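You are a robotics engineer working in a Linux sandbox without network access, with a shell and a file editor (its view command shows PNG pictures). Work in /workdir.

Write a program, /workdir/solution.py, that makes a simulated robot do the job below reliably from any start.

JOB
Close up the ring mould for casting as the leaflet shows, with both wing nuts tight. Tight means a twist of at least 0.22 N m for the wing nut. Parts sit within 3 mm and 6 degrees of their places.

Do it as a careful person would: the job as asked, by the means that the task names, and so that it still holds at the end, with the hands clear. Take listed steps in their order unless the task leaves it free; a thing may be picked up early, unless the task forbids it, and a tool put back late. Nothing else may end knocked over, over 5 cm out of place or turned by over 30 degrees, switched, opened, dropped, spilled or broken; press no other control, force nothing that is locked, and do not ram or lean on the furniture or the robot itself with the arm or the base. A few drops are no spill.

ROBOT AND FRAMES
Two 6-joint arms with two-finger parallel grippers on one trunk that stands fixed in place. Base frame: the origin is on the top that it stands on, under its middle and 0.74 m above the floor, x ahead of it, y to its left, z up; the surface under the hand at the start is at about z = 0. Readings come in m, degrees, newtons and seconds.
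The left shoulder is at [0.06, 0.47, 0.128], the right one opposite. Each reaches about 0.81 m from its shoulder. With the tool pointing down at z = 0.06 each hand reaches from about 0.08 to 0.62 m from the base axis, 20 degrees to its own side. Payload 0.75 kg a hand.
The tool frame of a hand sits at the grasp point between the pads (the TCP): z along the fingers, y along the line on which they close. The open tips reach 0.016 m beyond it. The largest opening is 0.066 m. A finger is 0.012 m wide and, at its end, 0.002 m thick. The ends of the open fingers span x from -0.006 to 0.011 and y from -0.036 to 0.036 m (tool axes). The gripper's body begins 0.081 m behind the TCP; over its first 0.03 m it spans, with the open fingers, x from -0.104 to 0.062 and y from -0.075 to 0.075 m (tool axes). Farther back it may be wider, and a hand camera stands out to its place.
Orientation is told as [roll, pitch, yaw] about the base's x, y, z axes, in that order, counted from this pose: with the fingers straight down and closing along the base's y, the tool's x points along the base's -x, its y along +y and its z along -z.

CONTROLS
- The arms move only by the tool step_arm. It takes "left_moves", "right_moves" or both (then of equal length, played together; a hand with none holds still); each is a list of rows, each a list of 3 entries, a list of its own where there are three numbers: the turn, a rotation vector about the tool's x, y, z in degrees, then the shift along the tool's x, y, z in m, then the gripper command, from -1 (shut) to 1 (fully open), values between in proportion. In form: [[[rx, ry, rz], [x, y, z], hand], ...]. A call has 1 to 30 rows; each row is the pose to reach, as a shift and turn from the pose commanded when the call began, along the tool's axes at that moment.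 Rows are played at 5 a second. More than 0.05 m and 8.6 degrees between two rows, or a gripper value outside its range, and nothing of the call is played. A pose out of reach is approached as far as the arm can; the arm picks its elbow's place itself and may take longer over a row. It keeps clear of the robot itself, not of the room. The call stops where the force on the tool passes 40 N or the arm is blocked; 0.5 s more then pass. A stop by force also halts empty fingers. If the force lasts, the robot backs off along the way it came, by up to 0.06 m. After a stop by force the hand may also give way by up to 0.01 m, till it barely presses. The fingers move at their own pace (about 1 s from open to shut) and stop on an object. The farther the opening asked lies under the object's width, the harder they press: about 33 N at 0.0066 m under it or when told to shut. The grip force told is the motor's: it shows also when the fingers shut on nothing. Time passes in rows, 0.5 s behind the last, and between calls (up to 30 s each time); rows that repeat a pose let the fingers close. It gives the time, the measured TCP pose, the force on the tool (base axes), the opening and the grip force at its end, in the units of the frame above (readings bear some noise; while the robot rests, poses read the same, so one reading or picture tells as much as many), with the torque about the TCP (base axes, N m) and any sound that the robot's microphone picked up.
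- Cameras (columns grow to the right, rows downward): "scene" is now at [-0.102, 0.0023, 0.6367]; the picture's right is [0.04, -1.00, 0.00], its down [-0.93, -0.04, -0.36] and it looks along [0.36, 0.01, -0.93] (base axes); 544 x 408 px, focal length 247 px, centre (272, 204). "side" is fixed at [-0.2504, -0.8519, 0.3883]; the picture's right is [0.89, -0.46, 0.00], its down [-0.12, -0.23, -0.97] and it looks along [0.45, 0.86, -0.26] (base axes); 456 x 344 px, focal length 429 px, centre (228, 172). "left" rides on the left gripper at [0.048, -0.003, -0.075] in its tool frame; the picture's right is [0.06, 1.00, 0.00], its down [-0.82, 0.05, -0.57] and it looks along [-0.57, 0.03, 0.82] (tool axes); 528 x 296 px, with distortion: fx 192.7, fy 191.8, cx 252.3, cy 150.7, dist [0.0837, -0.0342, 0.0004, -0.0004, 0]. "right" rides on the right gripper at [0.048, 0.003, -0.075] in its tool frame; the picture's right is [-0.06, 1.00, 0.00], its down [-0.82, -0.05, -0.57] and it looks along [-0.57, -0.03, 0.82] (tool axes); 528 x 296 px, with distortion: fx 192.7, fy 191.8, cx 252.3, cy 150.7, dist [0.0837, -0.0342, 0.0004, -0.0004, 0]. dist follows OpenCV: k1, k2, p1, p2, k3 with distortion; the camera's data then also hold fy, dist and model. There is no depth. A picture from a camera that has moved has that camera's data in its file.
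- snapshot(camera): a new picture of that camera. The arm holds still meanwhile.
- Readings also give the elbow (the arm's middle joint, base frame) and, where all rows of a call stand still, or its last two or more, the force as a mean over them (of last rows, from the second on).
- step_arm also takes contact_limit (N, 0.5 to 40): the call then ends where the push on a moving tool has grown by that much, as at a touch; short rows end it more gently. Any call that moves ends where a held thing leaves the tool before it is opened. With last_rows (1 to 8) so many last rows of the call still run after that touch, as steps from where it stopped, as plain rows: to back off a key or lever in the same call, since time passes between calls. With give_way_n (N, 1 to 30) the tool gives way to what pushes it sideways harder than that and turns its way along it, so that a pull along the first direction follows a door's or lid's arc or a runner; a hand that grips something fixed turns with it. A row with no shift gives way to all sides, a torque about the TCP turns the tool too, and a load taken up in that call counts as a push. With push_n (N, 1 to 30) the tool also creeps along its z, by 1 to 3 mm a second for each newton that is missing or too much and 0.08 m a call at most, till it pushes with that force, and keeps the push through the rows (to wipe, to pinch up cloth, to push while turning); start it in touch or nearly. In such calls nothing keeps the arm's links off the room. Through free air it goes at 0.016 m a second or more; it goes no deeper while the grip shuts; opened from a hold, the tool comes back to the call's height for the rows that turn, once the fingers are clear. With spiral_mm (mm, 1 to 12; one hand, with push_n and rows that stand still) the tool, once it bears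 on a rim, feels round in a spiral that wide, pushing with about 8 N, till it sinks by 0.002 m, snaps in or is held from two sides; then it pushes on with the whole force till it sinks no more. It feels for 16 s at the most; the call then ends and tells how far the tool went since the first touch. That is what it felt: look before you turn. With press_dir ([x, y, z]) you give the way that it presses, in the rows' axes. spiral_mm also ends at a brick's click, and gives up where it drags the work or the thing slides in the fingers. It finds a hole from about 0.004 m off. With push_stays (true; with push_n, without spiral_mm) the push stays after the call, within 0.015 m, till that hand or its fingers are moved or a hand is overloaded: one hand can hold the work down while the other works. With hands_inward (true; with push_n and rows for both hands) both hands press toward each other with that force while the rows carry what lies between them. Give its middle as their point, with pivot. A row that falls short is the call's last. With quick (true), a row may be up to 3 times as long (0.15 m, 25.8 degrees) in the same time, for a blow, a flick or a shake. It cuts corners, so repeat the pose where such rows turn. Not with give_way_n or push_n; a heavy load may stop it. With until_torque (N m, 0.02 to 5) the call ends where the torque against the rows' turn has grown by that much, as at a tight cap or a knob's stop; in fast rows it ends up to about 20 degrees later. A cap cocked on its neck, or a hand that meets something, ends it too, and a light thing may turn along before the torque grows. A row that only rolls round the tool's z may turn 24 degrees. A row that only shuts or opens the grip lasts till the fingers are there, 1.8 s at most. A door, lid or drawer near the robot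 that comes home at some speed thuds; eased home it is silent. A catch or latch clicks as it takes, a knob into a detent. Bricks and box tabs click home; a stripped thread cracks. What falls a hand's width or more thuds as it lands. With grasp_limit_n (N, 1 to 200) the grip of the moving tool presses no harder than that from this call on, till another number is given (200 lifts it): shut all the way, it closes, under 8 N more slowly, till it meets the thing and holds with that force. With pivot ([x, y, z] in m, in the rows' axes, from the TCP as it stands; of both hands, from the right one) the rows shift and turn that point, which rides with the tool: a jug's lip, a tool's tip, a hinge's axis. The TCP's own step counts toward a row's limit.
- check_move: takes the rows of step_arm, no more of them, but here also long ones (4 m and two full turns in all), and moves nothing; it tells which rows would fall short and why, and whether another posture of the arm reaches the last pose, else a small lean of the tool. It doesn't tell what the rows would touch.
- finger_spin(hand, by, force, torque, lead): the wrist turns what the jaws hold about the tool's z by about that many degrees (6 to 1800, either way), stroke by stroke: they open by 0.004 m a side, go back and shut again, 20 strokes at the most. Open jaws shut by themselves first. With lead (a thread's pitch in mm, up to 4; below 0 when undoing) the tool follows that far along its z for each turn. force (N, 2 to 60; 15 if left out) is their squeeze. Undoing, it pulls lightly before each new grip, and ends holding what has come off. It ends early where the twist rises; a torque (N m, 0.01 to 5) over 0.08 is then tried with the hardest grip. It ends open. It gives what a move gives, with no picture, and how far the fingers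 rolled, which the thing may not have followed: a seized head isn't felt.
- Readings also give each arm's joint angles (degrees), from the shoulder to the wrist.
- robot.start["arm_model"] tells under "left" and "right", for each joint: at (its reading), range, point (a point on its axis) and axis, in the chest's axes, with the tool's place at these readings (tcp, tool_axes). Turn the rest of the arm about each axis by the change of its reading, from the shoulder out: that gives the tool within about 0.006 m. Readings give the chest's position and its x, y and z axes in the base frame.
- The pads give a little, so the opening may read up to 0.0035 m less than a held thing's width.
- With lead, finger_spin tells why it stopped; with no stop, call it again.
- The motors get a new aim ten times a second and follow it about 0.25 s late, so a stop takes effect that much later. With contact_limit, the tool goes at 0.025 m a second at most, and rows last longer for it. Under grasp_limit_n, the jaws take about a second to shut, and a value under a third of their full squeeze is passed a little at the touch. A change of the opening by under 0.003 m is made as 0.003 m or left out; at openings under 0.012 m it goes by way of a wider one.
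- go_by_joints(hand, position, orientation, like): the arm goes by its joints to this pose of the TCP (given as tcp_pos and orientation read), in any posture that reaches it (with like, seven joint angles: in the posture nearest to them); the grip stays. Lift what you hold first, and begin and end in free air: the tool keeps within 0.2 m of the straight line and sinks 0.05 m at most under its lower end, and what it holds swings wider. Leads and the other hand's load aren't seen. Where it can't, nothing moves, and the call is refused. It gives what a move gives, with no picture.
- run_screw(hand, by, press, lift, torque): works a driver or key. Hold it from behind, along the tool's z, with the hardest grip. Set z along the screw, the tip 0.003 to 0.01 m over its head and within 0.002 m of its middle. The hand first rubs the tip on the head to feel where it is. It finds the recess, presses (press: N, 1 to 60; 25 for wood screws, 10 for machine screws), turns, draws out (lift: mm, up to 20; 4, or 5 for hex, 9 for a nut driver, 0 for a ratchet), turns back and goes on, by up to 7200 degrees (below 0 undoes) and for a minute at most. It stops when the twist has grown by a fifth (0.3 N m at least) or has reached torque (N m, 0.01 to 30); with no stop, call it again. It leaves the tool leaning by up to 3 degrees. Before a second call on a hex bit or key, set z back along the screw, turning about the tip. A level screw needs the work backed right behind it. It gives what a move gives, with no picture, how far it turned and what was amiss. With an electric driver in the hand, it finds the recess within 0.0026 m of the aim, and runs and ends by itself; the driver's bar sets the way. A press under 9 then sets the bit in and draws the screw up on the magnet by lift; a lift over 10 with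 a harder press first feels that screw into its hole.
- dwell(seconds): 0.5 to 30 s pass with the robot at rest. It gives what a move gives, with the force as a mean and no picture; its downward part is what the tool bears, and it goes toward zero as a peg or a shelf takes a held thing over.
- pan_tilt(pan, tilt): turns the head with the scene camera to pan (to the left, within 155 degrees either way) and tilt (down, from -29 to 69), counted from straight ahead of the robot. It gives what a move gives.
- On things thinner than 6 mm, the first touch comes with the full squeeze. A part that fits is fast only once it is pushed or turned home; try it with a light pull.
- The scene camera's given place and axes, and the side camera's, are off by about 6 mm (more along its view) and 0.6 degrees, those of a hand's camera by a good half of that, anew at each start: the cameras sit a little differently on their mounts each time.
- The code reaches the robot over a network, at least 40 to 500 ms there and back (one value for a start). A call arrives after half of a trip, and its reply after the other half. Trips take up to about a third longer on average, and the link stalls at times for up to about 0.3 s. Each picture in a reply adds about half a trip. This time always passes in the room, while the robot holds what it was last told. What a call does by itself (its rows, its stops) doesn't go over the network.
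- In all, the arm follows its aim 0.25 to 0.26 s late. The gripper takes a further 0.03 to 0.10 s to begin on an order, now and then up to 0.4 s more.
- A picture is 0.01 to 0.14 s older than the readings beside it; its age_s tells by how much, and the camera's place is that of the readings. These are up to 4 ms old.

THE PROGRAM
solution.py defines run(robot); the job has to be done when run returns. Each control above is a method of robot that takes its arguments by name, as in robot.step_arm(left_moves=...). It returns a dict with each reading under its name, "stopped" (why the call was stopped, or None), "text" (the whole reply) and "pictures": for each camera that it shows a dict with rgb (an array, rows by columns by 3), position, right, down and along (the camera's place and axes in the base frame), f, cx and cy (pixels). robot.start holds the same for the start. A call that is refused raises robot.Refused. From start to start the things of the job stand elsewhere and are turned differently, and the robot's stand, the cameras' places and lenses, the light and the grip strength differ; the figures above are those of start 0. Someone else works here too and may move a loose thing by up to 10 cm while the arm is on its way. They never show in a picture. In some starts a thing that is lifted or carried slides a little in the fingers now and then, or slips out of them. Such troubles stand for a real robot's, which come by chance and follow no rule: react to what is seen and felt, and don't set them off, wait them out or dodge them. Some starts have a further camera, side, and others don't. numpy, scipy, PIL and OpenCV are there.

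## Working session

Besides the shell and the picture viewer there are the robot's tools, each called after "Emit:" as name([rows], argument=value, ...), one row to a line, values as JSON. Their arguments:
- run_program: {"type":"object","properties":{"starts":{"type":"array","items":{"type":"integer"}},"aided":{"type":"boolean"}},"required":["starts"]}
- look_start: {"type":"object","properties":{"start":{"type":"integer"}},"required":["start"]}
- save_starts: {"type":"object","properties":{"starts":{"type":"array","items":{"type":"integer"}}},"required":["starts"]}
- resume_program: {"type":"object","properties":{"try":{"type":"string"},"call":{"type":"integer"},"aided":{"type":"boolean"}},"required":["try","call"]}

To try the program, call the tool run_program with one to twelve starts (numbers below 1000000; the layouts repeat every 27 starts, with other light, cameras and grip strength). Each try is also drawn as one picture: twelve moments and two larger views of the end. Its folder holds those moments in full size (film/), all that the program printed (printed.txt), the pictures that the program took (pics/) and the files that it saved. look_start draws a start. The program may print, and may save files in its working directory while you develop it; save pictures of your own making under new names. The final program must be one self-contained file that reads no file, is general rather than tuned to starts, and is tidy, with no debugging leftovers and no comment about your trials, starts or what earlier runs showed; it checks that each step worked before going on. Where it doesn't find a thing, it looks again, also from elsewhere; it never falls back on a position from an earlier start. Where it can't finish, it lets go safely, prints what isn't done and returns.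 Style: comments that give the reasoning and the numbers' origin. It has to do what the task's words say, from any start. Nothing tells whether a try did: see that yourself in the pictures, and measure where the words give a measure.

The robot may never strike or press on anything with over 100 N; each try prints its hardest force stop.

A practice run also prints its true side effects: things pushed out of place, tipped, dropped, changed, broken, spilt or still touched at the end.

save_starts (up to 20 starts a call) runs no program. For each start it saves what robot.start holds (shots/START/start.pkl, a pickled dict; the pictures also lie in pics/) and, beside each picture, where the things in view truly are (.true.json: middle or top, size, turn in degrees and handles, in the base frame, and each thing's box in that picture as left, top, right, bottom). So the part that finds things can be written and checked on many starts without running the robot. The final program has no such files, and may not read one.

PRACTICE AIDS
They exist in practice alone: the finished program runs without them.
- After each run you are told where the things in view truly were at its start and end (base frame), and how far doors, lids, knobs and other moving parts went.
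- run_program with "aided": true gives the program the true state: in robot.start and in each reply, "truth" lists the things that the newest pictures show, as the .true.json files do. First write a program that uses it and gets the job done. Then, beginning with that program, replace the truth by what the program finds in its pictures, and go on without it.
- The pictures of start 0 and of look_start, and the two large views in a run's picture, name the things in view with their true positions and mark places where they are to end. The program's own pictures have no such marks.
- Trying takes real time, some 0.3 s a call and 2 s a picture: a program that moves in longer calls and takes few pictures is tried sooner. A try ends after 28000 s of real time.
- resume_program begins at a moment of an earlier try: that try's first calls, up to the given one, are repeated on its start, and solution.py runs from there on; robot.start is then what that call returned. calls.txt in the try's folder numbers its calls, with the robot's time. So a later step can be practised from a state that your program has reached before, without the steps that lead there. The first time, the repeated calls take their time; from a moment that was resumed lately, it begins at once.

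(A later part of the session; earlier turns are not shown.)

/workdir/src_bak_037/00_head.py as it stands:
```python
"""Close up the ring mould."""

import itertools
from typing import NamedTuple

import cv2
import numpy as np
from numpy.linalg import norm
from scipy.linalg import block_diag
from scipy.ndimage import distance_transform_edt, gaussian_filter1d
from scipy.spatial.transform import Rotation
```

```bash
cd /workdir; cat src/80_job.py
```

```text
# ---------------------------------------------------------------- taking parts to their seats


class Step(NamedTuple):
    kind: Kind
    places: list  # on the mould (mm)
    rim: float  # the height of the part's foot above the lower half's top face as it meets the seat (mm)
    home: float  # and when it is home
    proof: float  # a close picture's score lies above this with the part in the seat, and below it without


# The leaflet's order. A nut counts as home when it stands on the first turn of its thread.
STEPS = [Step(PIN, DOWEL_HOLES, 0, -12, 0.42),
         Step(CORE, POCKETS, -2.7, -12, 0.85),
         Step(UPPER_HALF, [(0, 0)], 24.5, 0, 0.85),
         Step(BUSH, [(0, 0)], 34, 20, 0.85),
         Step(WASHER, STUDS, 24.5, 13, 0.85),
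         Step(NUT, STUDS, 26.5, 24, 0.6)]
STEP_OF = {step.kind: step for step in STEPS}

STROKE = (-90, 90)  # the last joint's angles before and after half a turn of a nut
STUD_TOP = Shape([], [circle(0, 0, 24.6, 2.95, 24)])  # the flat end inside its chamfer
# The seats' chamfers catch a part from 1 to 1.5 mm off, so these aims cover twice that.
AIMS = [shift(x * MM, y * MM) for x, y in ((0, 0), (0, 0), (1.3, 0), (-1.3, 0), (0, 1.3), (0, -1.3))]


def between_pads(hold, pivot, slide):
    """Covariance of the twist of a held part that may have pivoted (degrees) and slid (mm) between the pads."""
    across = adjoint(inverse(hold) @ PAD)
    return across @ np.diag(np.r_[np.radians([0.6, pivot, 0.6]), np.array([slide, 0.25, slide]) * MM] ** 2) @ across.T


class Fitter(Planner):
    """Picks parts up and puts them down, and checks each move by its readings and pictures."""

    # ---- picking up

    def find_again(self, arm, thing):
        """The thing as a close picture shows it, which also shows whether its neighbours are still the same."""
        view = arm.look()
        self.look_afresh()
        self.take_in(arm, view)
        again = next(filter(thing.is_much_like, self.loose), None) if thing.lies_level else None
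        self.loose = [other for other in self.loose if other is not again and not other.overlaps(thing)]
        spin = 4 if len(thing.rest.yaws) > 1 else 0.01
        doubt = leeway(0.05, spin, 3, 0.3) if thing.lies_level else leeway(1.5, 2, 3, 2)
        fit = close_fit(view, again or thing, doubt + arm.doubt_at(view, thing.spot), self.obstacles())
        # Where the colours don't bear it out, the edges have to be beyond doubt.
        if fit.share < (0.4 if again else 0.65):
            self.refuted.append(thing)
            raise Hitch(f"the {thing.kind.name} isn't where it was")
        # Of the poses that look the same, the one that the plan was made for.
        frame = min(fit.frame @ thing.kind.likes, key=lambda frame: norm(gap_between(thing.frame, frame)[:3]))
        self.loose.append(Thing(thing.kind, frame, thing.rest, (again or thing).mark))
        return self.loose[-1]

    def reach_in(self, arm, tool):
        """Brings the open fingers to their grip in short steps, and tells whether nothing stood in their way."""
        for back in (30, 22, 14, 7, 0):
            goal = tool @ shift(z=-back * MM)
            stopped = arm.move(goal, 0.006, rest=1)
            if stopped or (goal[:3, 3] - arm.tool[:3, 3]) @ tool[:3, 2] > 4 * MM:
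                return False
        return True

    def pick(self, plan):
        arm, kind = plan.arm, plan.thing.kind
        self.last_place = plan.thing.middle
        arm.opening = plan.opening
        planned = plan.thing.frame @ plan.like @ plan.grip.tool
        try:
            self.go(arm, planned @ BACK)
        except Hitch:
            self.failed.append((arm, planned))
            raise
        thing = self.find_again(arm, plan.thing)
        # The picture shows where the thing is; that it lies level is better known than seen.
        spot = thing.frame @ plan.like
        lying = plan.thing.frame @ plan.like
        level = nudged(lying, gap_between(lying, spot) * [0, 0, 1, 1, 1, 0])
        tools = off_the_table([level @ plan.grip.tool])
        if comfort(arm, tools, tools @ BACK, plan.opening, self.obstacles(thing))[0] == -np.inf:
            self.failed.append((arm, tools[0]))
            raise Hitch(f"there is no room for the fingers at the {kind.name}")
        tool = spot @ inverse(level) @ tools[0]
        # The pads give, so that the opening reads up to 3.5 mm less than the part's width.
        gripped = self.reach_in(arm, tool) and -4 * MM < arm.set_opening(0) - plan.grip.width < 2 * MM
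        self.loose.remove(thing)
        self.look_afresh()
        if not gripped:
            arm.set_opening(plan.opening)
            arm.move(tool @ BACK, 0.01)
            self.failed.append((arm, tool))
            raise Hitch(f"the fingers missed the {kind.name}")
        # The fingers have pushed the part to their middle.
        hold = inverse(arm.tool) @ spot
        hold[1, 3] -= carry(hold @ plan.grip.tool, PAD[:3, 3])[1]
        self.held, self.carrier = Thing(kind, hold), arm
        self.note_hold(arm, MM if thing.rest is kind.rests[0] else 3 * MM)  # the ends of a fallen part show poorly
        arm.move(LIFT @ arm.tool, 0.01)
        self.check_hold(arm)

    def check_hold(self, arm):
        """Fingers that are told to shut close on nothing once the part has left them."""
        if arm.reply["stopped"]:
            arm.take_aim()
            arm.set_opening(0)
        if arm.width < 3 * MM:
            kind, self.held, self.last_place = self.held.kind, None, arm.tool[:3, 3]
            raise Hitch(f"the {kind.name} slipped out of the fingers")

    def slid_holds(self, arm, view, way, slides):
        """The held part's poses in the hand had it slid so far this way (base axes), and how each fits the picture."""
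        kind, hold = self.held.kind, self.held.frame
        holds = inverse(arm.tool) @ np.array([pose(slide * way) for slide in slides]) @ arm.tool @ hold
        return holds, view.rate(inverse(arm.lens) @ holds, kind.shape.seen_from(carry(inverse(hold), arm.lens[:3, 3])))

    def note_hold(self, arm, doubt):
        """Looks at the gripped part before it is lifted.

        One picture can't tell a shift along the pads from a shift in height. Now the height is known,
        so the picture settles the former; whatever changes later is the latter.
        """
        way, slides = np.cross(arm.tool[:3, 1], Z), around(8 * MM, 0.25 * MM)
        holds, marks = self.slid_holds(arm, arm.look(), way / norm(way), slides)
        self.held.frame = holds[np.argmax(marks - 0.025 * (slides / doubt) ** 2)]

    def measure_slide(self, arm, view):
        """Corrects the held part's pose in the hand if its weight, or a thread, has drawn it down."""
        slides = np.arange(-1, 12.1, 0.25) * MM
        holds, marks = self.slid_holds(arm, view, -Z, slides)
        # The light on the chamfers changes, which passes for a slide of a millimetre or two.
        far = slides > 2.4 * MM
        if marks[far].max() > marks[slides < 1.1 * MM].max() + 0.05:
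            self.held.frame = holds[far][marks[far].argmax()]

    def measure_tilt(self, arm, view):
        """Corrects the held part's pose if it sits askew in the hand. Only the two largest parts show that."""
        kind, hold = self.held.kind, self.held.frame

        def fit_within(pivot, slide, count, **options):
            doubt = between_pads(hold, pivot, slide)
            return locate(view, arm.lens, kind.shape, hold, doubt, trials_near(hold, doubt, count), **options)

        if kind is UPPER_HALF:
            self.held.frame = fit_within(1.5, 0.7, 200).frame
        elif kind is BUSH:  # its few edges are believed only where they leave no doubt
            close, free = fit_within(0.5, 0.3, 50, spread=1, keep=5), fit_within(4, 1.5, 1500, spread=1, keep=5)
            if free.share >= max(0.9, close.share + 0.2):
                self.held.frame = free.frame

    # ---- putting down

    def above(self, seat, height):
        """The tool's pose that has the held part so high above its seat."""
        return shift(z=height) @ seat.frame @ inverse(self.held.frame)

    def offset(self, arm, seat):
        """From the seat to the held part's foot."""
        return (arm.tool @ self.held.frame)[:3, 3] - seat.frame[:3, 3]

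    def aim_at_stud(self, arm, seat):
        """The seat moved to where the stud shows. The upper half, which the arm goes by now, has play on its pins."""
        self.go(arm, self.above(seat, seat.depth + 0.05))
        view = self.sight_mould(arm)
        stud = pose([*seat.frame[:2, 3], self.mould[2, 3]])
        trials = [shift(x, y) @ stud for x, y in lattice(*[around(1.2 * MM, 0.2 * MM)] * 2)]
        fit = locate(view, view.camera, STUD_TOP, stud, leeway(0.01, 0.01, 0.6, 0.01), trials, spread=1,
                     hiders=[solid.moved(arm.tool) for solid in self.held.solids])
        gap = fit.frame[:2, 3] - stud[:2, 3]
        return seat._replace(frame=shift(*gap) @ seat.frame) if fit.share > 0.55 and norm(gap) < 1.6 * MM else seat

    def line_up(self, arm, seat):
        """Brings the part down to just above the rim. The joints trail the same in steps of the same way."""
        for attempt in range(3):
            for height in (HOVER / MM, 9, 5, 2)[not attempt:]:
                arm.move(self.above(seat, seat.depth + height * MM), 0.004, rest=1)
            miss = norm(self.offset(arm, seat)[:2])
            if miss < 0.8 * MM:
                return
            if miss > 3 * MM and attempt < 2:  # more than friction accounts for
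                arm.take_aim()

    def lower(self, arm, seat):
        """Lets the part sink in small steps, and tells whether it got home.

        The arm is a spring of about 2 N a mm, and parts slide in the fingers from 10 N on: so the
        command never gets more than 4.5 mm ahead. A part on its seat's rim is at least 7 mm above home.
        """
        for height in np.linspace(seat.depth, -1.5 * MM, int(seat.depth / (2 * MM)) + 2):
            arm.sink(self.above(seat, height), free=False)
            self.check_hold(arm)
            if self.offset(arm, seat)[2] - height > 2.5 * MM:
                break
        return self.offset(arm, seat)[2] < 4.5 * MM

    def insert(self, arm, seat):
        """Gets the held part home, aiming a little to each side in turn if the rim stops it. Returns its place."""
        for attempt, aim in enumerate(AIMS):
            self.check_hold(arm)
            view = self.sight_mould(arm)
            if not attempt:  # later on, a part that the rim has tilted would pass for one that has slid
                self.measure_slide(arm, view)
            self.measure_tilt(arm, view)
            aimed = seat._replace(frame=aim @ seat.frame)
            self.line_up(arm, aimed)
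            if self.lower(arm, aimed) and (self.held.kind is not NUT or self.start_thread(arm, aimed)):
                return seat._replace(frame=pose(seat.frame[:3, 3]) @ turn(Z, heading(arm.tool @ self.held.frame)))
            arm.move(self.above(seat, seat.depth + HOVER), 0.004, free=False)
        raise Hitch(f"the {self.held.kind.name} doesn't go into its seat")

    def start_thread(self, arm, seat):
        """Gives the nut half a turn, and tells whether the thread then holds it against a light pull."""
        arm.roll(180, until_torque=0.3)
        rolled = arm.tool
        arm.move(shift(z=5 * MM) @ rolled, free=False)
        self.check_hold(arm)
        self.measure_slide(arm, arm.look())
        holds = self.offset(arm, seat)[2] < 2.5 * MM
        if holds:
            arm.move(rolled, free=False)
        return holds

    def let_go(self, arm):
        arm.move(arm.tool, rest=1, free=False)  # takes the strain out of the arm, which would jerk the part
        arm.set_opening(min(arm.width + RELEASE, WIDEST))
        self.held = None
        arm.move(arm.tool @ BACK, 0.008)

    def fit(self, arm, seat):
        """Puts the held part into its seat on the mould."""
        kind = self.held.kind
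        if kind is WASHER:
            seat = self.aim_at_stud(arm, seat)
        if kind is NUT:  # any turn will do for it, so the wrist takes the one from which it can roll on
            spin = heading(rolled_to(arm, self.above(seat, 0), STROKE[0]) @ self.held.frame)
            seat = seat._replace(frame=pose(seat.frame[:3, 3]) @ turn(Z, spin))
        self.go(arm, self.above(seat, seat.depth + HOVER))
        try:
            home = self.insert(arm, seat)
        except Hitch:
            if self.held:
                raise
            home = seat  # it has slipped out right here, and may well have dropped in
        self.let_go(arm)
        self.last_place, self.failed, self.refuted = seat.frame[:3, 3], [], []
        self.fitted.append(Thing(kind, home.frame if kind is NUT else seat.frame))
        if not self.check_seat(arm, self.fitted[-1]):
            self.fitted.pop()
            raise Hitch(f"the {kind.name} doesn't show in its seat")

    def set_down(self, arm, seat):
        """Puts the held part on the table."""
        kind = self.held.kind
        self.go(arm, self.above(seat, HOVER))
        self.check_hold(arm)
        self.measure_slide(arm, arm.look())
        self.line_up(arm, seat)
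        self.lower(arm, seat)
        self.let_go(arm)
        self.loose.append(at_rest(kind, seat.frame))
        self.look_afresh()

    def fit_of(self, arm, thing, doubt):
        """How a fitted part shows in a new picture."""
        view = self.sight_mould(arm)
        hiders = LOWER_HALF.moved(self.mould).solids + solids_of([other for other in self.fitted if other is not thing])
        return locate(view, view.camera, thing.kind.shape, thing.frame, doubt, trials_near(thing.frame, doubt, 200),
                      spread=1, hiders=hiders)

    def check_seat(self, arm, thing):
        """Whether the part shows in its seat, if need be from another side."""
        for spin in (0, 70, -70):
            if spin:
                arm.opening = WIDEST
                self.go(arm, rolled_to(arm, hand_pose(thing.middle + 0.07 * Z), spin))
            fit = self.fit_of(arm, thing, leeway(0.5, 4 if thing.kind is NUT else 1, 0.5, 0.7))
            if fit.share + fit.mark > STEP_OF[thing.kind].proof:
                return True
        return False
```

```bash
cd /workdir; cat src/20_parts.py src/00_head.py; cat dev/u18.py; cat dev/u7.py
```

```text
# ---------------------------------------------------------------- the parts
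# Sizes in mm, measured from close pictures. A part's frame lies in the middle of its foot, z up.
# The mould's frame lies in the middle of the lower half's top face, y along its length.

MOULD_TOP = 24 * MM  # above the table
PLATE = 13 * MM  # the upper half's thickness
DOWEL_HOLES = [(37, 79), (-37, -79)]
POCKETS = [(x, y) for y in (35, -35) for x in (28, -28)]
STUDS = [(0, 79), (0, -79)]

LOWER_HALF = Shape(
    [block(0, 0, 106, 192, -24, -3), block(0, 0, 30, 250, -24, -12)] + [rod(x, y, 4, 0, 24.5) for x, y in STUDS],
    [rectangle(0, 0, 0, 106, 192, 5)] + [circle(x, y, 0, 4.9, 16) for x, y in DOWEL_HOLES]
    + [rectangle(x, y, -2.7, 16.5, 38.4) for x, y in POCKETS])

PAD = shift(2 * MM, 0, 13.5 * MM)  # the spot on the finger tips that grips, in the tool's frame


class Grip(NamedTuple):
    tool: np.ndarray  # in the part's frame
    width: float
    cost: float
    seats: bool  # whether the part can be fitted in this grip, or only be moved on the table


def grips(height, width, leans, spin=0, cost=0.0, seats=True, deeper=0.0):
    """Grips across the part at this height (mm), the hand leaning about the line on which it closes."""
    return [Grip(hand_pose((0, 0, height * MM), spin, lean) @ shift(z=deeper * MM) @ inverse(PAD), width * MM,
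                 cost + abs(lean) / 15, seats) for lean in leans]


def end_grips(length, spins=(90,)):
    """Grips from end to end of a part that has fallen over, for when it lies against a wall."""
    middle, tool = shift(z=length / 2 * MM), pose(axes=FINGERS_DOWN) @ inverse(PAD)
    return [Grip(middle @ turn(Z, spin) @ turn(X, way) @ tool, length * MM, 7, False)
            for spin in spins for way in (90, -90)]


class Rest:
    """A way in which a thing lies on the table, and how it then looks.

    Flanks of metal mirror the mat; only what faces up shows its own colour. So `face` holds points
    on the thing as seen from above, and `surround` points just beside it and in its bore.
    """

    def __init__(self, shape, frame, period, bore):
        self.shape, self.frame = shape, frame
        solids = [solid.moved(frame) for solid in shape.solids]
        self.size = 2 * np.abs(skin(solids, 0.01)[:, :2]).max()
        cell = max(0.5 * MM, self.size / 90)
        points = skin(solids, 0.6 * cell)
        middle = int(self.size / 2 / cell) + 12
        tops = np.zeros((2 * middle + 1,) * 2)
        np.maximum.at(tops, tuple((np.round(points[:, :2] / cell).astype(int) + middle).T), points[:, 2] + 1e-6)
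        spots = lattice(*[(np.arange(len(tops)) - middle) * cell] * 2)
        covered = (tops > 0) & (norm(spots, axis=1) >= bore * MM).reshape(tops.shape)
        outside, nearest = distance_transform_edt(~covered, return_indices=True)
        spots = np.c_[spots, tops[tuple(nearest)].ravel()]
        low = spots[:, 2] < 0.07  # what is higher may be seen against the wall
        draw = np.random.default_rng(0).permutation
        self.face = draw(spots[low & (distance_transform_edt(covered).ravel() > 2.2)])[:90]
        self.surround = draw(spots[low & ((outside > 2.5) & (outside < 7)).ravel()])[:90]
        self.step = min(4 * cell, 0.01)  # of the search
        self.yaws = np.arange(0, period, 12 if self.size < 0.1 else 6) if period else [0]


def tipped(axis, middle, height, degrees=90):
    """The pose of a part that has fallen over about this axis, by its middle's height before and after (mm)."""
    return shift(z=height * MM) @ turn(axis, degrees) @ shift(z=-middle * MM)


class Kind:
    """A sort of thing: its shape and looks, the turns that leave it as it was, and the ways to grip it.

    `period` is the turn about z after which it looks the same (0 if it is round). `fallen` are its
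    poses on its side, and `profile` the further edges that show then.
    """

    def __init__(self, name, count, tone, shape, height, period,
                 two_ended=False, bore=0, fallen=(), profile=(), ways=()):
        self.name, self.count, self.tone, self.shape, self.height = name, count, tone, shape, height * MM
        step = max(solid.half.max() for solid in shape.solids) / 4
        self.skin = skin(shape.solids, step)
        shrunk = [Solid(s.frame, np.maximum(s.half - 3 * MM, 0.5 * MM), s.is_round) for s in shape.solids]
        self.pith = skin(shrunk, step)  # points well inside, where no other thing can be
        self.spins = np.array([turn(Z, angle) for angle in range(0, 360, period or 15)])
        upended = shift(z=self.height) @ turn(X, 180) @ self.spins
        self.likes = np.vstack([self.spins, upended]) if two_ended else self.spins
        self.rests = [Rest(shape, np.eye(4), period, bore)]
        on_its_side = Shape(shape.solids, [shape.edges, *profile], shape.flanked)
        self.rests += [Rest(on_its_side, frame, 180 if two_ended else 360, 0) for frame in fallen]
        self.grips = sorted(ways, key=lambda grip: grip.cost)


LEANS = (0, -15, 15, -25, 25, -33, 33, -40, 40, -48, 48, -55, 55)
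ACROSS = (-70, 70, -90, 90)  # for a part that lies on its side, to move it where it can be taken by its end
PIN = Kind("dowel pin", 2, "light",
           Shape([rod(0, 0, 5, 0.5, 31.5)], [circle(0, 0, z, 3.6, 20) for z in (0, 32)], [rod(0, 0, 5, 2, 30)]),
           32, 0, two_ended=True, fallen=[tipped(Y, 16, 5)],
           # A hand that leans far takes the pin higher up, or a finger's corner would meet the mould first.
           ways=grips(18, 10, LEANS[:9]) + grips(23, 10, LEANS[9:])
           + grips(16, 10, ACROSS, seats=False) + end_grips(32))
CORE = Kind("slot core", 4, "warm",
            Shape([block(0, 0, 15, 37, 0.5, 28.5)], [rectangle(0, 0, z, 13.3, 35.2, 3) for z in (0, 29)],
                  [block(0, 0, 16, 38, 2, 27)]),
            29, 180, two_ended=True, fallen=[tipped(Y, 14.5, 8), tipped(X, 14.5, 19)],
            ways=grips(18, 16, LEANS, 90) + grips(18, 38, LEANS, 0, 1.5)
            + grips(14.5, 16, ACROSS, 90, seats=False) + grips(14.5, 38, ACROSS, seats=False)
            + end_grips(29, (90, 70, 110, 0, -20, 20)))
UPPER_HALF = Kind("upper half", 1, "light", Shape(
    [block(0, 0, 106, 192, 0, 13), rod(0, 0, 18, 0, 34)],
    [rectangle(0, 0, 13, 106, 192, 5), circle(0, 0, 34, 18), circle(0, 0, 34, 8.4)]
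    + [circle(x, y, 13, 5.25, 12) for x, y in DOWEL_HOLES] + [circle(x, y, 13, 4.5, 12) for x, y in STUDS]
    + [rectangle(x, y, 13, 16.8, 38.8) for x, y in POCKETS]),
    34, 180, ways=[grip for spin in (90, 0, 45, 135) for grip in grips(19, 36, [0], spin, abs(spin - 90) / 90)])
BUSH = Kind("pouring bush", 1, "dark",
            Shape([rod(0, 0, 16, 13, 40), rod(0, 0, 8, 0, 13)],
                  [circle(0, 0, z, r, n) for z, r, n in ((40, 16, 24), (40, 13.3, 24), (13, 16, 24), (0, 8, 12))],
                  [rod(0, 0, 16, 14, 40), rod(0, 0, 8, 0, 12)]),
            # It lies on its cup, or on the edges of both cup and spigot.
            40, 0, fallen=[tipped(Y, 20, 16), tipped(Y, 20, 17.3, 57)],
            ways=grips(26, 32, LEANS) + grips(26, 32, ACROSS, seats=False) + end_grips(40))
WASHER = Kind("washer", 2, "dark",
              Shape([rod(0, 0, 12, 0, 5)], [circle(0, 0, z, r, n) for z in (0, 5) for r, n in ((12.1, 24), (4.5, 12))]),
              5, 0, two_ended=True, bore=5, ways=grips(3, 24, LEANS))
# Each wing is a round lobe on a web; the upper rim of the lobe shines.
WINGS = [shift(side * 14.2 * MM, 0, 14.7 * MM) @ turn(X, 90) for side in (1, -1)]
# Gripped square to the wings, the hub reads 1.2 mm wider and rolls off by an eighth of a half turn.
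# So the fingers take it where it is narrowest, and on the side where they drive the wings when tightening.
HUB_FLATS = -22.5
ON_A_WING = 18  # a nut that has fallen over rolls so far, till one wing touches the table
TURNING = Grip(hand_pose((0, 0, 5 * MM), HUB_FLATS) @ shift(-0.5 * MM, 0, -PAD[2, 3]), 16 * MM, 0, True)
WING_SLOPES = np.array([[(9, 1.9, 1.5), (18.8, 1.9, 10.5)], [(6.3, 1.9, 10), (9, 1.9, 17.5)]]) * MM
NUT = Kind("wing nut", 2, "light",
           Shape([rod(0, 0, 8, 0, 11), block(0, 0, 26, 3.8, 5, 11)]
                 + [rod(0, 0, 6.3, -1.9, 1.9).moved(wing) for wing in WINGS],
                 [circle(0, 0, 11, 7.5), circle(0, 0, 11, 3.9, 12)]
                 + [carry_edges(wing, circle(0, 0, z, 6.3, 24)[3:10]) for wing in WINGS for z in (-1.9, 1.9)]),
           21, 180, bore=3.5, fallen=[tipped(X, 10.5, 8) @ turn(Z, roll) for roll in (-ON_A_WING, ON_A_WING)],
           profile=[line(*ends * [x, y, 1], 6) for x in (1, -1) for y in (1, -1) for ends in WING_SLOPES]
           + [circle(0, 0, 0, 7.5)],
           ways=[TURNING] + grips(5, 16, LEANS[1:], HUB_FLATS, 1, seats=False)
           + grips(5, 16, LEANS, -HUB_FLATS, 1, seats=False) + grips(14, 41, LEANS, 90, 3, seats=False)
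           + [grip for roll in (-ON_A_WING, ON_A_WING)
              for grip in grips(14.7, 39, (-55, 55, *ACROSS), 90 + roll, 3, seats=False, deeper=3.5)])

# What has to stay where it is. The leaflet leans back on its stand.
HOLDER = Kind("dowel holder", 1, "warm", Shape([block(0, 0, 50, 170, 0, 16)], [rectangle(0, 0, 16, 50, 170)]), 16, 180)
INGOT = Kind("ingot", 2, "light", Shape([block(0, 0, 46, 176, 0, 32)], [rectangle(0, 0, 32, 38, 166)]), 32, 180)
SHEET = shift(-0.072) @ turn(Y, -62) @ shift(0.149)
LEAFLET = Kind("leaflet", 1, "light",
               Shape([block(0, 0, 298, 420, -6, 0)], [rectangle(0, 0, 0, 298, 420, 12)]).moved(SHEET), 265, 360)
LEAFLET.rests[0].yaws = around(45, 3)  # it faces the robot

PARTS = [UPPER_HALF, CORE, BUSH, NUT, WASHER, PIN]  # the large ones first
OTHERS = [LEAFLET, HOLDER, INGOT]


class Thing:
    """Something that has been seen: its pose, which of its kind's rests that is, and how sure (0 to 1) it is."""

    def __init__(self, kind, frame, rest=None, mark=1.0):
        self.kind, self.frame, self.rest, self.mark = kind, frame, rest or kind.rests[0], mark

    @property
    def solids(self):
        return [solid.moved(self.frame) for solid in self.kind.shape.solids]

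    @property
    def middle(self):
        return carry(self.frame, Z * self.kind.height / 2)

    @property
    def spot(self):
        """The frame on the table in which it has its rest."""
        return self.frame @ inverse(self.rest.frame)

    @property
    def lies_level(self):
        return angle_between(self.spot[:3, 2], Z) < 1

    def is_much_like(self, other, reach=0.01):
        return other.rest is self.rest and norm(other.middle - self.middle) < reach

    def overlaps(self, other):
        if norm(self.middle - other.middle) > (self.rest.size + other.rest.size) * 0.7:
            return False
        return any(solid.distance(carry(a.frame, a.kind.pith)).min() < 0
                   for a, b in ((self, other), (other, self)) for solid in b.solids)


def at_rest(kind, frame):
    """The thing that lies on the table in this pose."""
    things = [Thing(kind, frame @ like, rest) for rest in kind.rests for like in kind.likes]
    return max(things, key=lambda thing: thing.spot[2, 2])


def solids_of(things):
    return [solid for thing in things for solid in thing.solids]
"""Closes up the ring mould as its leaflet shows, and draws both wing nuts tight.

The order is: two dowel pins, four slot cores, the upper half, the pouring bush, two washers, two wing nuts.

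- The arms' readings are off by millimetres and degrees, which is more than the seats forgive. So each
  arm learns its own errors from its pictures of the bolted lower half, and adds one before each fit.
- The parts are found by their colours on the mat, and placed by their edges in a close picture.
- For each part, the arm and the grip are chosen that have room both where it lies and at its seat.
  If there are none, the part is first put down where there is room, or a neighbour is moved.
- A grip is checked by the fingers' opening, a fit by the depth reached and by a picture, a started
  thread by a light pull, a tight nut by its twist and its height.
- After a hitch (a part has been moved, has slipped or doesn't go in) it is looked for and taken anew.
"""

import itertools
from typing import NamedTuple

import cv2
import numpy as np
from numpy.linalg import norm
from scipy.linalg import block_diag
from scipy.ndimage import distance_transform_edt, gaussian_filter1d
from scipy.spatial.transform import Rotation
from tools import *
import time
def short(t): return '%s%d(%.0f,%.0f y%.0f)%.2f'%(t.kind.name.split()[-1][:4],t.kind.rests.index(t.rest),*t.middle[:2]*1e3,heading(t.spot),t.mark)
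run=sys.argv[1];ims=[];n=0
for k in kept('runs/'+run,['take']):
    _,view,loose,fixed,truth,mould,robot=k
    T=[t for t in truth if t['name']=='pouring bush']
    if not T or any(p[0]=='pouring bush' for p in fixed): continue
    fix=POST+FEET+LOWER_HALF.moved(mould).solids+solids_of([unplain(p) for p in fixed])+[Solid(*s) for s in robot]
    c=Colours(view,fix);g=distinct(c.guesses(BUSH));p=carry(inverse(Wof(mould)),T[0]['centre'])
    g=[t for t in g if norm(t.middle-p)<0.03]
    if not g: continue
    best=[max((t for t in g if t.rest is r),key=lambda t:t.mark,default=None) for r in BUSH.rests]
    fits=[t and close_fit(view,t,leeway(0.05,4,3,0.3)+leeway(.15,.15,.5,.5),c.hiders) for t in best]
    print('tilt',T[0]['tilt'],'d %.0f'%(norm(view.camera[:3,3]-p)*1e3),[t and short(t)+' sh%.2f'%f.share for t,f in zip(best,fits)])
    n+=1
    if n%int(sys.argv[2])==0 and len(ims)<15:
        f=max((f for f in fits if f),key=lambda f:f.share);ims.append(show(view,[over(view,BUSH.shape,f.frame)],size=250,gamma=.5))
mont(ims,5,'v/a.png') if 0 else cv2.imwrite('v/a.png',np.vstack([np.hstack((ims[i:i+5]+[ims[0]*0]*5)[:5]) for i in range(0,len(ims),5)]))
from tools import *
import lib
def load(run,cp,call=None):
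    S=pickle.load(open('runs/%s/cp/%d.pkl'%(run,cp),'rb'))
    class R: start=S['start']
    job=Job(R());job.mould=S['mould'];job.last_place=S['last']
    for k,v in S['lists'].items(): setattr(job,k,[unplain(p) for p in v])
    for a,d in zip(job.arms,S['arms']): a.__dict__.update(d)
    job.vantages=[(job.arms[i],t,w.astype(float)) for i,t,w in S['vantages']]
    if call:
        L=pickle.load(open('runs/%s/log.pkl'%run,'rb'))[1]
        for a in job.arms: a.note([l for l in L[:call] if 'left_tcp_pos' in l[2]][-1][2])
    return job
if __name__=='__main__':
    job=load('035_start12',249,333);arm=job.arms[0];arm.opening=0
    k=list(kept('runs/035_start12',['held']))[-1];job.held=unplain(k[3]);job.carrier=arm
    job.loose=[t for t in job.loose if t.kind is not CORE]
    print(np.degrees(arm.angles),arm.tool[:3,3],np.degrees(arm.chain.low),np.degrees(arm.chain.high))
    for rest in CORE.rests:
        places=places_at(job.free_spots(CORE)[:6],rest);place,mark=best_seat(arm,job.held.frame,arm.width,places,job.obstacles())
        goal=job.above(place,HOVER);print(mark,place.frame[:3,3],np.degrees(arm.solve(goal)),route(arm,goal,job.outline(arm),job.obstacles()) is not None)
        path=arm.way(arm.angles,arm.solve(goal),0.012);tools=np.array([arm.links(a)[-1] for a in path])
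        print(arm.chain.room(path).round(0),(clearance(tools,job.outline(arm),job.obstacles()+GUARDED)*1e3).round(0),(lowest(tools,job.outline(arm))*1e3).round(0))
```

```bash
cd /workdir; cat src/75_planning.py src/85_nuts.py src/90_run.py
```

```text
# ---------------------------------------------------------------- which hand takes what, and how


class Seat(NamedTuple):
    frame: np.ndarray  # of the part when it is home
    depth: float  # how far above that it meets the seat's rim; 0 for a place on the table


class Plan(NamedTuple):
    mark: float
    arm: Arm
    grip: Grip
    opening: float
    thing: Thing
    like: np.ndarray  # which of the thing's like poses the grip is counted in
    seat: Seat


BACK = shift(z=-45 * MM)  # from a grip to where the hand looks at it; the tips then clear the tallest part
LIFT = shift(z=40 * MM)  # a part that has been gripped is raised so far, over its neighbours
HOVER = 15 * MM  # a carried part halts so far above its seat's rim
RELEASE = 8 * MM  # the fingers open by so much to let go
SPOTS = lattice(np.arange(0.02, 0.37, 0.02), around(0.34, 0.02))  # where a part may be put down


def off_the_table(tools):
    """The tool poses, raised by up to 2 mm where the finger tips would scrape the table."""
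    raised = np.array(tools)
    raised[:, 2, 3] += np.clip(0.5 * MM - lowest(raised, hand_points(10 * MM)), 0, 2 * MM)
    return raised


def places_at(spots, rest):
    """The ways to turn a part that has this rest at these spots on the table."""
    return [Seat(spot @ turn(Z, yaw) @ rest.frame, 0) for spot in spots for yaw in range(0, 360, 30)]


def best_seat(arm, hold, width, seats, solids):
    """The seat at which a hand that holds a part so has the most room, and its mark."""
    # A part that is to lie on its side may as well lie on the opposite one.
    seats = seats + [seat._replace(frame=seat.frame @ turn(Z, 180)) for seat in seats if seat.frame[2, 2] < 0.9]
    tools = np.array([shift(z=2 * MM) @ seat.frame @ inverse(hold) for seat in seats])
    lifts = np.array([shift(z=seat.depth + HOVER) for seat in seats])
    marks = comfort(arm, tools, lifts @ tools, width + RELEASE, solids)
    return seats[marks.argmax()], marks.max()


class Planner(Bench):
    """Chooses the arm and the grip that suit both the place where a part lies and the one where it goes."""

    def __init__(self, robot):
        super().__init__(robot)
        self.failed = []  # arm and tool pose of each grip that went wrong since the last part was fitted
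        self.refuted = []  # and the things that a close look didn't bear out

    def has_failed(self, arm, tools):
        """For each tool pose, whether this arm has just failed within 20 mm and 20 degrees of it."""
        failed = np.zeros(len(tools), bool)
        for tool in (tool for other, tool in self.failed if other is arm):
            gaps = np.array([gap_between(tool, other) for other in tools])
            failed |= (norm(gaps[:, :3], axis=1) < np.radians(20)) & (norm(gaps[:, 3:], axis=1) < 0.02)
        return failed

    def plan(self, things, seats):
        """The arm, the grip, the thing and the seat that leave the most room, or None."""
        kind, best = things[0].kind, None
        around_seats = self.obstacles(things[0] if len(things) == 1 else None)
        ways = [grip for grip in kind.grips if grip.seats or not seats[0].depth]
        for grip, arm in itertools.product(ways, self.arms):
            if best and best.mark > -4.5 - grip.cost:  # no pair of poses is more comfortable than that
                break
            seat, seat_mark = best_seat(arm, inverse(grip.tool), grip.width, seats, around_seats)
            if seat_mark == -np.inf:
                continue
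            # Fingers that open wide forgive more, but need more room.
            for thing, (play, cost) in itertools.product(things, ((14 * MM, 0), (8 * MM, 2))):
                tools = off_the_table(thing.frame @ kind.likes @ grip.tool)
                picks = comfort(arm, tools, tools @ BACK, grip.width + play, self.obstacles(thing))
                picks[self.has_failed(arm, tools)] = -np.inf
                mark = picks.max() + seat_mark - grip.cost - cost
                if mark > (best.mark if best else -np.inf):
                    best = Plan(mark, arm, grip, grip.width + play, thing, kind.likes[picks.argmax()], seat)
        return best

    def has_way(self, plan):
        """Whether the plan's hand can carry its part to the seat; the head's post may be in the way."""
        arm, tool, thing = plan.arm, plan.grip.tool, plan.thing
        points = np.vstack([hand_points(plan.grip.width), carry(inverse(tool), thing.kind.skin)])
        start, goal = LIFT @ thing.frame @ plan.like @ tool, shift(z=plan.seat.depth + HOVER) @ plan.seat.frame @ tool
        return route(arm, arm.solve(start), goal, points, self.obstacles(thing)) is not None

    def free_spots(self, kind, but=None):
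        """Places on the table that have room for such a part and for the fingers, the best first."""
        spots = np.array([shift(x, y) for x, y in SPOTS])
        room = clearance(spots, np.zeros((1, 3)), self.obstacles(but), 1.0) - kind.rests[0].size / 2
        # More than 45 mm is of no use; near the mould both arms reach best.
        marks = np.minimum(room, 0.045) - 0.1 * norm(SPOTS - self.mould[:2, 3], axis=1)
        chosen = []
        for index in np.argsort(-marks):
            if room[index] > 0.02 and all(norm(spots[index] - other) > 0.05 for other in chosen):
                chosen.append(spots[index])
        return chosen[:12]

    def stopover(self, thing, seats):
        """A plan that puts the thing down where a hand can take it on to a seat, or None. It is the best of four."""
        kind, found = thing.kind, []
        for spot, rest in itertools.product(self.free_spots(kind, thing), dict.fromkeys([kind.rests[0], thing.rest])):
            places = places_at([spot], rest)
            if len(found) == 4 or not self.plan([thing], places):
                continue
            onward = [self.plan([Thing(kind, place.frame, rest)], seats) for place in places]
            marks = np.array([plan.mark if plan else -np.inf for plan in onward])
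            places = [place for place, mark in zip(places, marks) if mark > marks.max() - 2]
            if places and (plan := self.plan([thing], places)) and self.has_way(plan):
                found.append(plan._replace(mark=plan.mark + marks.max()))
        return max(found, key=lambda plan: plan.mark, default=None)

    def clearing(self, thing):
        """A plan that takes away a neighbour that crowds the thing, or else takes the thing to open ground; or None."""
        def gap(other):
            return min(solid.distance(thing.middle) for solid in other.solids)

        crowd = sorted((other for other in self.loose if other is not thing and gap(other) < 0.07), key=gap)
        for other in crowd + [thing]:
            spots = [spot for spot in self.free_spots(other.kind) if norm(spot[:3, 3] - thing.middle) > 0.1]
            if spots and (plan := self.plan([other], places_at(spots[:4], other.rest))) and self.has_way(plan):
                return plan
        return None

    def candidates(self, kind):
        """The parts of this kind that are worth going for. If none shows on the mat, the likeliest stray."""
        def is_new(thing):
            return not any(thing.is_much_like(other) for other in self.refuted)

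        if kind is UPPER_HALF and self.pictures and (half := self.dropped_half()):
            self.loose = [other for other in self.loose if other.kind is not kind] + [half]
            return [half]
        things = [thing for thing in self.loose if thing.kind is kind and (thing.mark > SURE or is_new(thing))]
        if things:
            return things
        for thing in filter(is_new, self.strays(kind)):
            if self.plan([thing], places_at(self.free_spots(kind)[:4], thing.rest)):
                self.loose = [other for other in self.loose if other.mark > SURE or not other.overlaps(thing)] + [thing]
                return [thing]
        raise Hitch(f"no {kind.name} was found")

    def choose(self, kind, seats):
        """The next move that brings a part of this kind nearer to one of these seats."""
        things = self.candidates(kind)
        spun = [seat._replace(frame=seat.frame @ spin) for seat in seats for spin in kind.spins]
        plans = itertools.chain([self.plan(things, spun)], (self.stopover(thing, spun) for thing in things),
                                map(self.clearing, things))
        plan = next(filter(None, plans), None)
        if plan is None:
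            self.failed = []  # with no other way left, those grips get another chance
            raise Hitch(f"no hand can take a {kind.name} to its seat")
        return plan


# ---------------------------------------------------------------- the whole job

PITCH = 1.25 * MM  # M8
NUT_DOWN = 17.5 * MM  # the height of a tight nut's foot above the lower half's top face
SNUG = 0.15  # N m; a free nut takes next to none, and the wrist's friction reads as 0.05
TIGHT = 0.5  # N m as read: twice what is asked, since the reading is noisy; the fingers are pried open from 0.75
CLEAR_OF_WINGS = 52 * MM  # the wings span 41 mm


class Job(Fitter):
    """Works through the leaflet."""

    def __init__(self, robot):
        super().__init__(robot)
        self.tight = []

    def open_seats(self, step):
        depth = (step.rim - step.home) * MM
        seats = [Seat(self.mould @ shift(x * MM, y * MM, step.home * MM), depth) for x, y in step.places]
        for thing in self.fitted:
            here = [norm(thing.frame[:2, 3] - seat.frame[:2, 3]) < 0.01 for seat in seats]
            if thing.kind is step.kind:
                seats = [seat for seat, taken in zip(seats, here) if not taken]
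            elif thing.kind is WASHER:  # it has shown where its stud is
                seats = [seat._replace(frame=pose([*thing.frame[:2, 3], seat.frame[2, 3]])) if under else seat
                         for seat, under in zip(seats, here)]
        return seats

    def do(self, step):
        """One step of the leaflet. After a hitch the part is looked for and taken anew."""
        trouble = None
        for _ in range(2 * step.kind.count + 8):
            try:
                self.free_hand()
                self.survey(step.kind)
                plan = self.choose(step.kind, self.open_seats(step))
                self.pick(plan)
                (self.fit if plan.seat.depth else self.set_down)(plan.arm, plan.seat)
            except Hitch as hitch:
                trouble = hitch
            if not self.open_seats(step):
                return
        raise trouble or Hitch(f"no hand got a {step.kind.name} to its seat")

    def free_hand(self):
        """If a hitch has left a part in the fingers, puts it down on the table."""
        if not self.held:
            return
        arm, kind = self.carrier, self.held.kind
        self.check_hold(arm)
        points, solids = self.outline(arm), self.obstacles()
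        for rest in kind.rests:
            options = [best_seat(arm, self.held.frame, arm.width, places_at([spot], rest), solids)
                       for spot in self.free_spots(kind)]
            for place, mark in sorted(options, key=lambda option: -option[1]):
                if mark > -np.inf and route(arm, arm.angles, self.above(place, HOVER), points, solids) is not None:
                    return self.set_down(arm, place)
        raise Hitch(f"there is no place to put the {kind.name} down")

    # ---- the wing nuts

    def turning_pose(self, arm, nut):
        """The tool on the nut's axis and across its hub's flats, in the wrist's roll that leaves most of a stroke."""
        tools = nut.frame @ NUT.spins @ pose((TURNING.tool[2, 3] + 0.5 * MM) * Z, TURNING.tool[:3, :3])
        return min(tools, key=lambda tool: abs(np.degrees(arm.solve(tool)[5]) - STROKE[0] - 40))

    def take_nut(self, arm, nut):
        """Looks how the nut stands on its stud, and puts the open fingers round it."""
        arm.opening = 30 * MM
        self.go(arm, self.turning_pose(arm, nut) @ BACK)
        fit = self.fit_of(arm, nut, leeway(0.3, 10, 0.3, 1))
        if fit.share + fit.mark < STEP_OF[NUT].proof:
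            raise Hitch("a wing nut doesn't show on its stud")
        nut.frame = pose([*nut.frame[:2, 3], fit.frame[2, 3]]) @ turn(Z, heading(fit.frame))
        if not self.reach_in(arm, self.turning_pose(arm, nut)):
            arm.move(arm.tool @ BACK, 0.008)
            raise Hitch("the fingers don't get round a wing nut")

    def turn_nut(self, arm, nut, degrees, **options):
        """Rolls the wrist, and keeps track of the nut that goes with it."""
        before = arm.angles[5]
        stopped = arm.roll(degrees, **options)
        turned = np.degrees(arm.angles[5] - before)
        nut.frame = nut.frame @ turn(Z, -turned)
        nut.frame[2, 3] = max(nut.frame[2, 3] - PITCH * turned / 360, self.mould[2, 3] + NUT_DOWN)
        return stopped

    def run_down(self, arm, nut):
        """Turns the nut in half turns till it meets the washer. The thread has five and a half turns."""
        for _ in range(16):
            # The strokes shake the joints loose from their friction, so the command allows for the sag alone.
            arm.command([arm.aim_for(arm.solve(self.turning_pose(arm, nut)))])
            if abs(arm.set_opening(0) - TURNING.width) > 3 * MM:
                return False
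            if self.turn_nut(arm, nut, STROKE[1] - np.degrees(arm.angles[5]), pace=15, until_torque=SNUG):
                return True
            arm.set_opening(CLEAR_OF_WINGS)
            arm.roll(STROKE[0] - STROKE[1])
        return False

    def draw_tight(self, arm, nut):
        """Goes on in small steps till the twist is there; it grows by about 0.02 N m a degree."""
        for _ in range(16):
            self.turn_nut(arm, nut, 4)
            if arm.reads("torque")[2] > TIGHT:
                return True
        return False

    def tighten(self, nut):
        arm = max(self.arms, key=lambda arm: arm.chain.room(arm.solve(self.turning_pose(arm, nut) @ BACK)))
        for _ in range(4):
            try:
                self.take_nut(arm, nut)
            except Hitch:
                continue
            is_tight = self.run_down(arm, nut) and self.draw_tight(arm, nut)
            arm.set_opening(CLEAR_OF_WINGS)
            arm.move(arm.tool @ BACK, 0.008)
            arm.take_aim()
            # A nut that jams on its way down gives the same twist, but stands too high.
            fit = self.fit_of(arm, nut, leeway(0.3, 10, 0.3, 1))
            if is_tight and fit.frame[2, 3] < self.mould[2, 3] + NUT_DOWN + 2 * MM:
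                self.tight.append(nut)
                return
        raise Hitch("a wing nut doesn't get tight")

    # ---- from start to end

    def work(self):
        self.get_ready()
        for step in STEPS:
            self.do(step)
        for nut in self.fitted[-NUT.count:]:
            self.tighten(nut)

    def put_straight_down(self):
        """Lowers the held part where it is, till it or the hand is about to bear on something, and lets go."""
        arm = self.carrier
        tools = np.array([shift(z=-drop) @ arm.tool for drop in np.arange(0, arm.tool[2, 3], MM)])
        points = self.outline(arm)
        is_free = np.minimum(clearance(tools, points, self.obstacles()), lowest(tools, points)) > MM
        arm.move(tools[is_free.argmin()], 0.006)
        self.let_go(arm)

    def clear_away(self):
        """Leaves the hands empty and away from the work."""
        try:
            self.free_hand()
        except Hitch:
            if self.held:
                self.put_straight_down()
        for arm in self.arms:
            self.park(arm)

    def not_done(self):
        missing = [f"{count} x {kind.name} not fitted" for kind, count in self.wanted().items() if count]
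        return missing + [f"{NUT.count - len(self.tight)} x wing nut not tight"] * (len(self.tight) < NUT.count)


def run(robot):
    job = Job(robot)
    for stage in (job.work, job.clear_away):
        try:
            stage()
        except (Hitch, robot.Refused) as trouble:
            print(f"Stopped: {trouble}.")
    left = job.not_done()
    print(f"Not done: {', '.join(left)}." if left else "The mould is closed and both wing nuts are tight.")
```

```bash
cd /workdir; cat dev/hooks.py dev/m1.py dev/n8.py dev/sum.sh dev/edit.py; cat build.py
```

```text
LAST={}
_locate=locate
def locate(view,camera,shape,prior,*a,**k):
    f=_locate(view,camera,shape,prior,*a,**k);LAST.update(view=view,fit=f,prior=prior,camera=camera.copy());LAST['all']=LAST.get('all',[])[-3:]+[f];return f
def short(t): return '%s%s(%.0f,%.0f)%.2f'%(t.kind.name.split()[-1][:4],'' if t.rest is t.kind.rests[0] else 'L',*t.middle[:2]*1e3,t.mark)
def fitlog(): f=LAST['fit'];return '%s sh %.2f mk %.2f'%(dm(gap_between(LAST['prior'],f.frame)),f.share,f.mark)
hook(Bench,'overview',after=lambda r,b,j,pan:log('overview',r,j.mould is not None and (j.mould[:3,3]*1e3,heading(j.mould)),[short(t) for t in j.others+j.loose]))
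def a_sight(r,b,j,arm): log('  sight',arm.side,fitlog());keep('mould',r,LAST['camera'],LAST['fit'].frame,[plain(t) for t in j.fitted],plain(j.held),arm.lens,ROBOT.truth,j.mould)
hook(Bench,'sight_mould',after=a_sight)
def a_take(r,b,j,arm,view):
    log('  take_in',arm.side,arm.tool[:3,3],'%d/%d'%(len(j.loose),sum(j.wanted().values())),'%.1fs'%(time.process_time()-b),[short(t) for t in j.loose if t.mark<=SURE or (ROBOT.truth and 0)])
    keep('take',view,[plain(t) for t in j.loose],[plain(t) for t in j.fitted+j.others],ROBOT.truth,j.mould,[(s.frame,s.half,s.is_round) for o in j.arms for s in arm_solids(o,o is not arm)])
hook(Bench,'take_in',lambda *a:time.process_time(),a_take)
hook(Bench,'travel')
hook(Bench,'strays',lambda *a:time.process_time(),lambda r,b,j,k:log('STRAYS',[short(t)+tr(j,k,t.frame) for t in r],'%.0fs'%(time.process_time()-b)))
hook(Bench,'survey',lambda j,*a:ROBOT.n,lambda r,b,j,*a:(b!=ROBOT.n and log('surveyed',[short(t) for t in j.loose]),j.held or checkpoint(j)))
def a_plan(r,b,j,kind,seats):
    log('PLAN',kind.name,r and '%s %.1f lean %.0f cost %.1f open %.0f %s -> %s%s'%(r.arm.side,r.mark,angle_between(r.grip.tool[:3,2],-Z),r.grip.cost,r.opening*1e3,short(r.thing),r.seat.frame[:3,3]*1e3,'' if r.seat.depth else ' STOPOVER'),'%.1fs'%(time.process_time()-b),'call',ROBOT.n)
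hook(Planner,'choose',lambda *a,**k:time.process_time(),a_plan)
def a_again(r,b,j,arm,thing): log('  again',fitlog(),'from plan',dm(gap_between(thing.frame,r.frame)),tr(j,r.kind,r.frame))
hook(Fitter,'find_again',after=a_again)
hook(Fitter,'reach_in',after=lambda r,b,j,arm,tool:log('  reached' if r else '  REACH BLOCKED',err(arm,tool),arm.reads('contact_force')))
hook(Fitter,'pick',after=lambda r,b,j,p:log('  picked',p.arm.width,p.arm.reads('gripper_force'),'hold',dm(gap_between(inverse(p.grip.tool),j.held.frame))))
hook(Fitter,'check_hold')
def a_hold(r,b,j,arm,view,*a):
    log('  hold',dm(gap_between(arm.tool@b,arm.tool@j.held.frame)),arm.width,tr(j,j.held.kind,arm.tool@j.held.frame))
    keep('held',view,arm.lens,plain(j.held),b,arm.tool,ROBOT.truth,j.mould,None)
hook(Fitter,'measure_slide',lambda j,*a:j.held.frame.copy(),a_hold)
hook(Fitter,'measure_tilt',lambda j,*a:j.held.frame.copy(),lambda r,b,j,arm,view:log('  tilt',dm(gap_between(arm.tool@b,arm.tool@j.held.frame)),tr(j,j.held.kind,arm.tool@j.held.frame)))
hook(Fitter,'aim_at_stud',after=lambda r,b,j,arm,seat:log('  stud',fitlog(),(r.frame-seat.frame)[:2,3]*1e3))
hook(Fitter,'line_up',lambda *a:ROBOT.n,lambda r,b,j,arm,seat:log('  lined',ROBOT.n-b,j.offset(arm,seat)*1e3-[0,0,seat.depth*1e3]))
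hook(Fitter,'lower',after=lambda r,b,j,arm,seat,*a:log('  lowered' if r else '  BLOCKED',j.offset(arm,seat)*1e3,arm.reads('contact_force')))
hook(Fitter,'start_thread',after=lambda r,b,j,arm,seat:log('  thread' if r else '  NO THREAD',j.offset(arm,seat)*1e3,arm.reads('contact_force'),arm.width,np.degrees(arm.angles[5])))
hook(Fitter,'insert');hook(Fitter,'fit');hook(Fitter,'set_down',after=lambda *a:log('  set down'))
def a_fit(r,b,j,arm,thing,doubt):
    log('  seat',fitlog(),tr(j,thing.kind,thing.frame),'t',ROBOT.t);keep('seat',LAST['view'],thing.kind.name,thing.frame,r.frame,ROBOT.truth,j.mould)
hook(Fitter,'fit_of',after=a_fit)
hook(Job,'do');hook(Job,'free_hand');hook(Job,'take_nut')
def a_turn(r,b,j,arm,nut,deg,**k):
    log('  turn %.0f j6 %.0f'%(deg,np.degrees(arm.angles[5])),'w',arm.width,'off',(arm.tool[:3,3]-nut.frame[:3,3])*1e3,'z %.1f'%((nut.frame[2,3]-j.mould[2,3])*1e3),'F',arm.reads('contact_force'),'Tz',arm.reads('torque')[2],'n',ROBOT.n)
hook(Job,'turn_nut',after=a_turn)
hook(Job,'tighten',lambda j,nut:checkpoint(j,'tighten'),lambda r,b,j,nut:log('TIGHT',ROBOT.t))
hook(Fitter,'note_hold',lambda j,*a:j.held.frame.copy(),lambda r,b,j,arm,d:log('  noted',dm(gap_between(arm.tool@b,arm.tool@j.held.frame))[3:],tr(j,j.held.kind,arm.tool@j.held.frame)))
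hook(Bench,'dropped_half',lambda *a:time.process_time(),lambda r,b,j:log('  DROPPED HALF',r and (short(r),'tilt %.1f z %.1f'%(angle_between(r.frame[:3,2],Z),r.frame[2,3]*1e3),tr(j,r.kind,r.frame)),len(j.pictures),'%.0fs'%(time.process_time()-b)))
def main(robot): real_run(robot)
def main(robot):
    job=restore(robot,'/workdir/runs/035_start26/cp/271.pkl')
    for a in job.arms: a.take_aim()
    step=STEP_OF[UPPER_HALF]
    for x,y,yaw in ((0.147,-0.137,4),(0.15,-0.05,20),(0.22,-0.1,50),(0.16,0.03,10),(0.1,-0.22,90)):
        log('=== DROP AT',x,y,yaw)
        for _ in range(4):
            try:
                job.survey(UPPER_HALF);plan=job.choose(UPPER_HALF,job.open_seats(step));job.pick(plan);arm=plan.arm
                job.measure_hold(arm,arm.look())
                goals=np.array([shift(x,y,0.062)@turn(Z,yaw+s)@inverse(job.held.frame) for s in(0,180)])
                job.go(arm,goals[arm.chain.room(arm.solve(goals)).argmax()]);arm.set_opening(0.06);arm.set_opening(0.06);job.held=None;job.last_place=arm.tool[:3,3]+[0.03,0.04,0]
                arm.move(shift(z=0.04)@arm.tool);job.failed=[];job.refuted=[]
                break
            except Hitch as h: log('trouble',h)
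    for step in STEPS[2:]: job.do(step)
    job.clear_away();print(job.not_done())
#!/bin/bash
for d in runs/$1_*; do echo "== $d"; grep -E "HITCH|BLOCKED|STOPOVER|NO THREAD|REFUSED|SOUND|Traceback|Error|END|STOPPED" $d/log.txt | grep -v "torque grew" | cut -c1-${2:-170}; done
def sub(f,a,b):
    s=open('/workdir/src/'+f).read(); assert s.count(a)==1,(f,a,s.count(a)); open('/workdir/src/'+f,'w').write(s.replace(a,b))
def between(f,a,b,new):
    s=open('/workdir/src/'+f).read(); assert s.count(a)==1,(f,a,s.count(a)); i=s.index(a); j=s.index(b,i); open('/workdir/src/'+f,'w').write(s[:i]+new+s[j:])
import glob,sys
src=''.join(open(f).read() for f in sorted(glob.glob('/workdir/src/*.py')))
open('/workdir/dev/lib.py','w').write(src)
if len(sys.argv)>1:
    open('/workdir/solution.py','w').write(src+''.join('\n\n'+open('/workdir/dev/'+f+'.py').read() for f in sys.argv[1:] if f!='final'))
```

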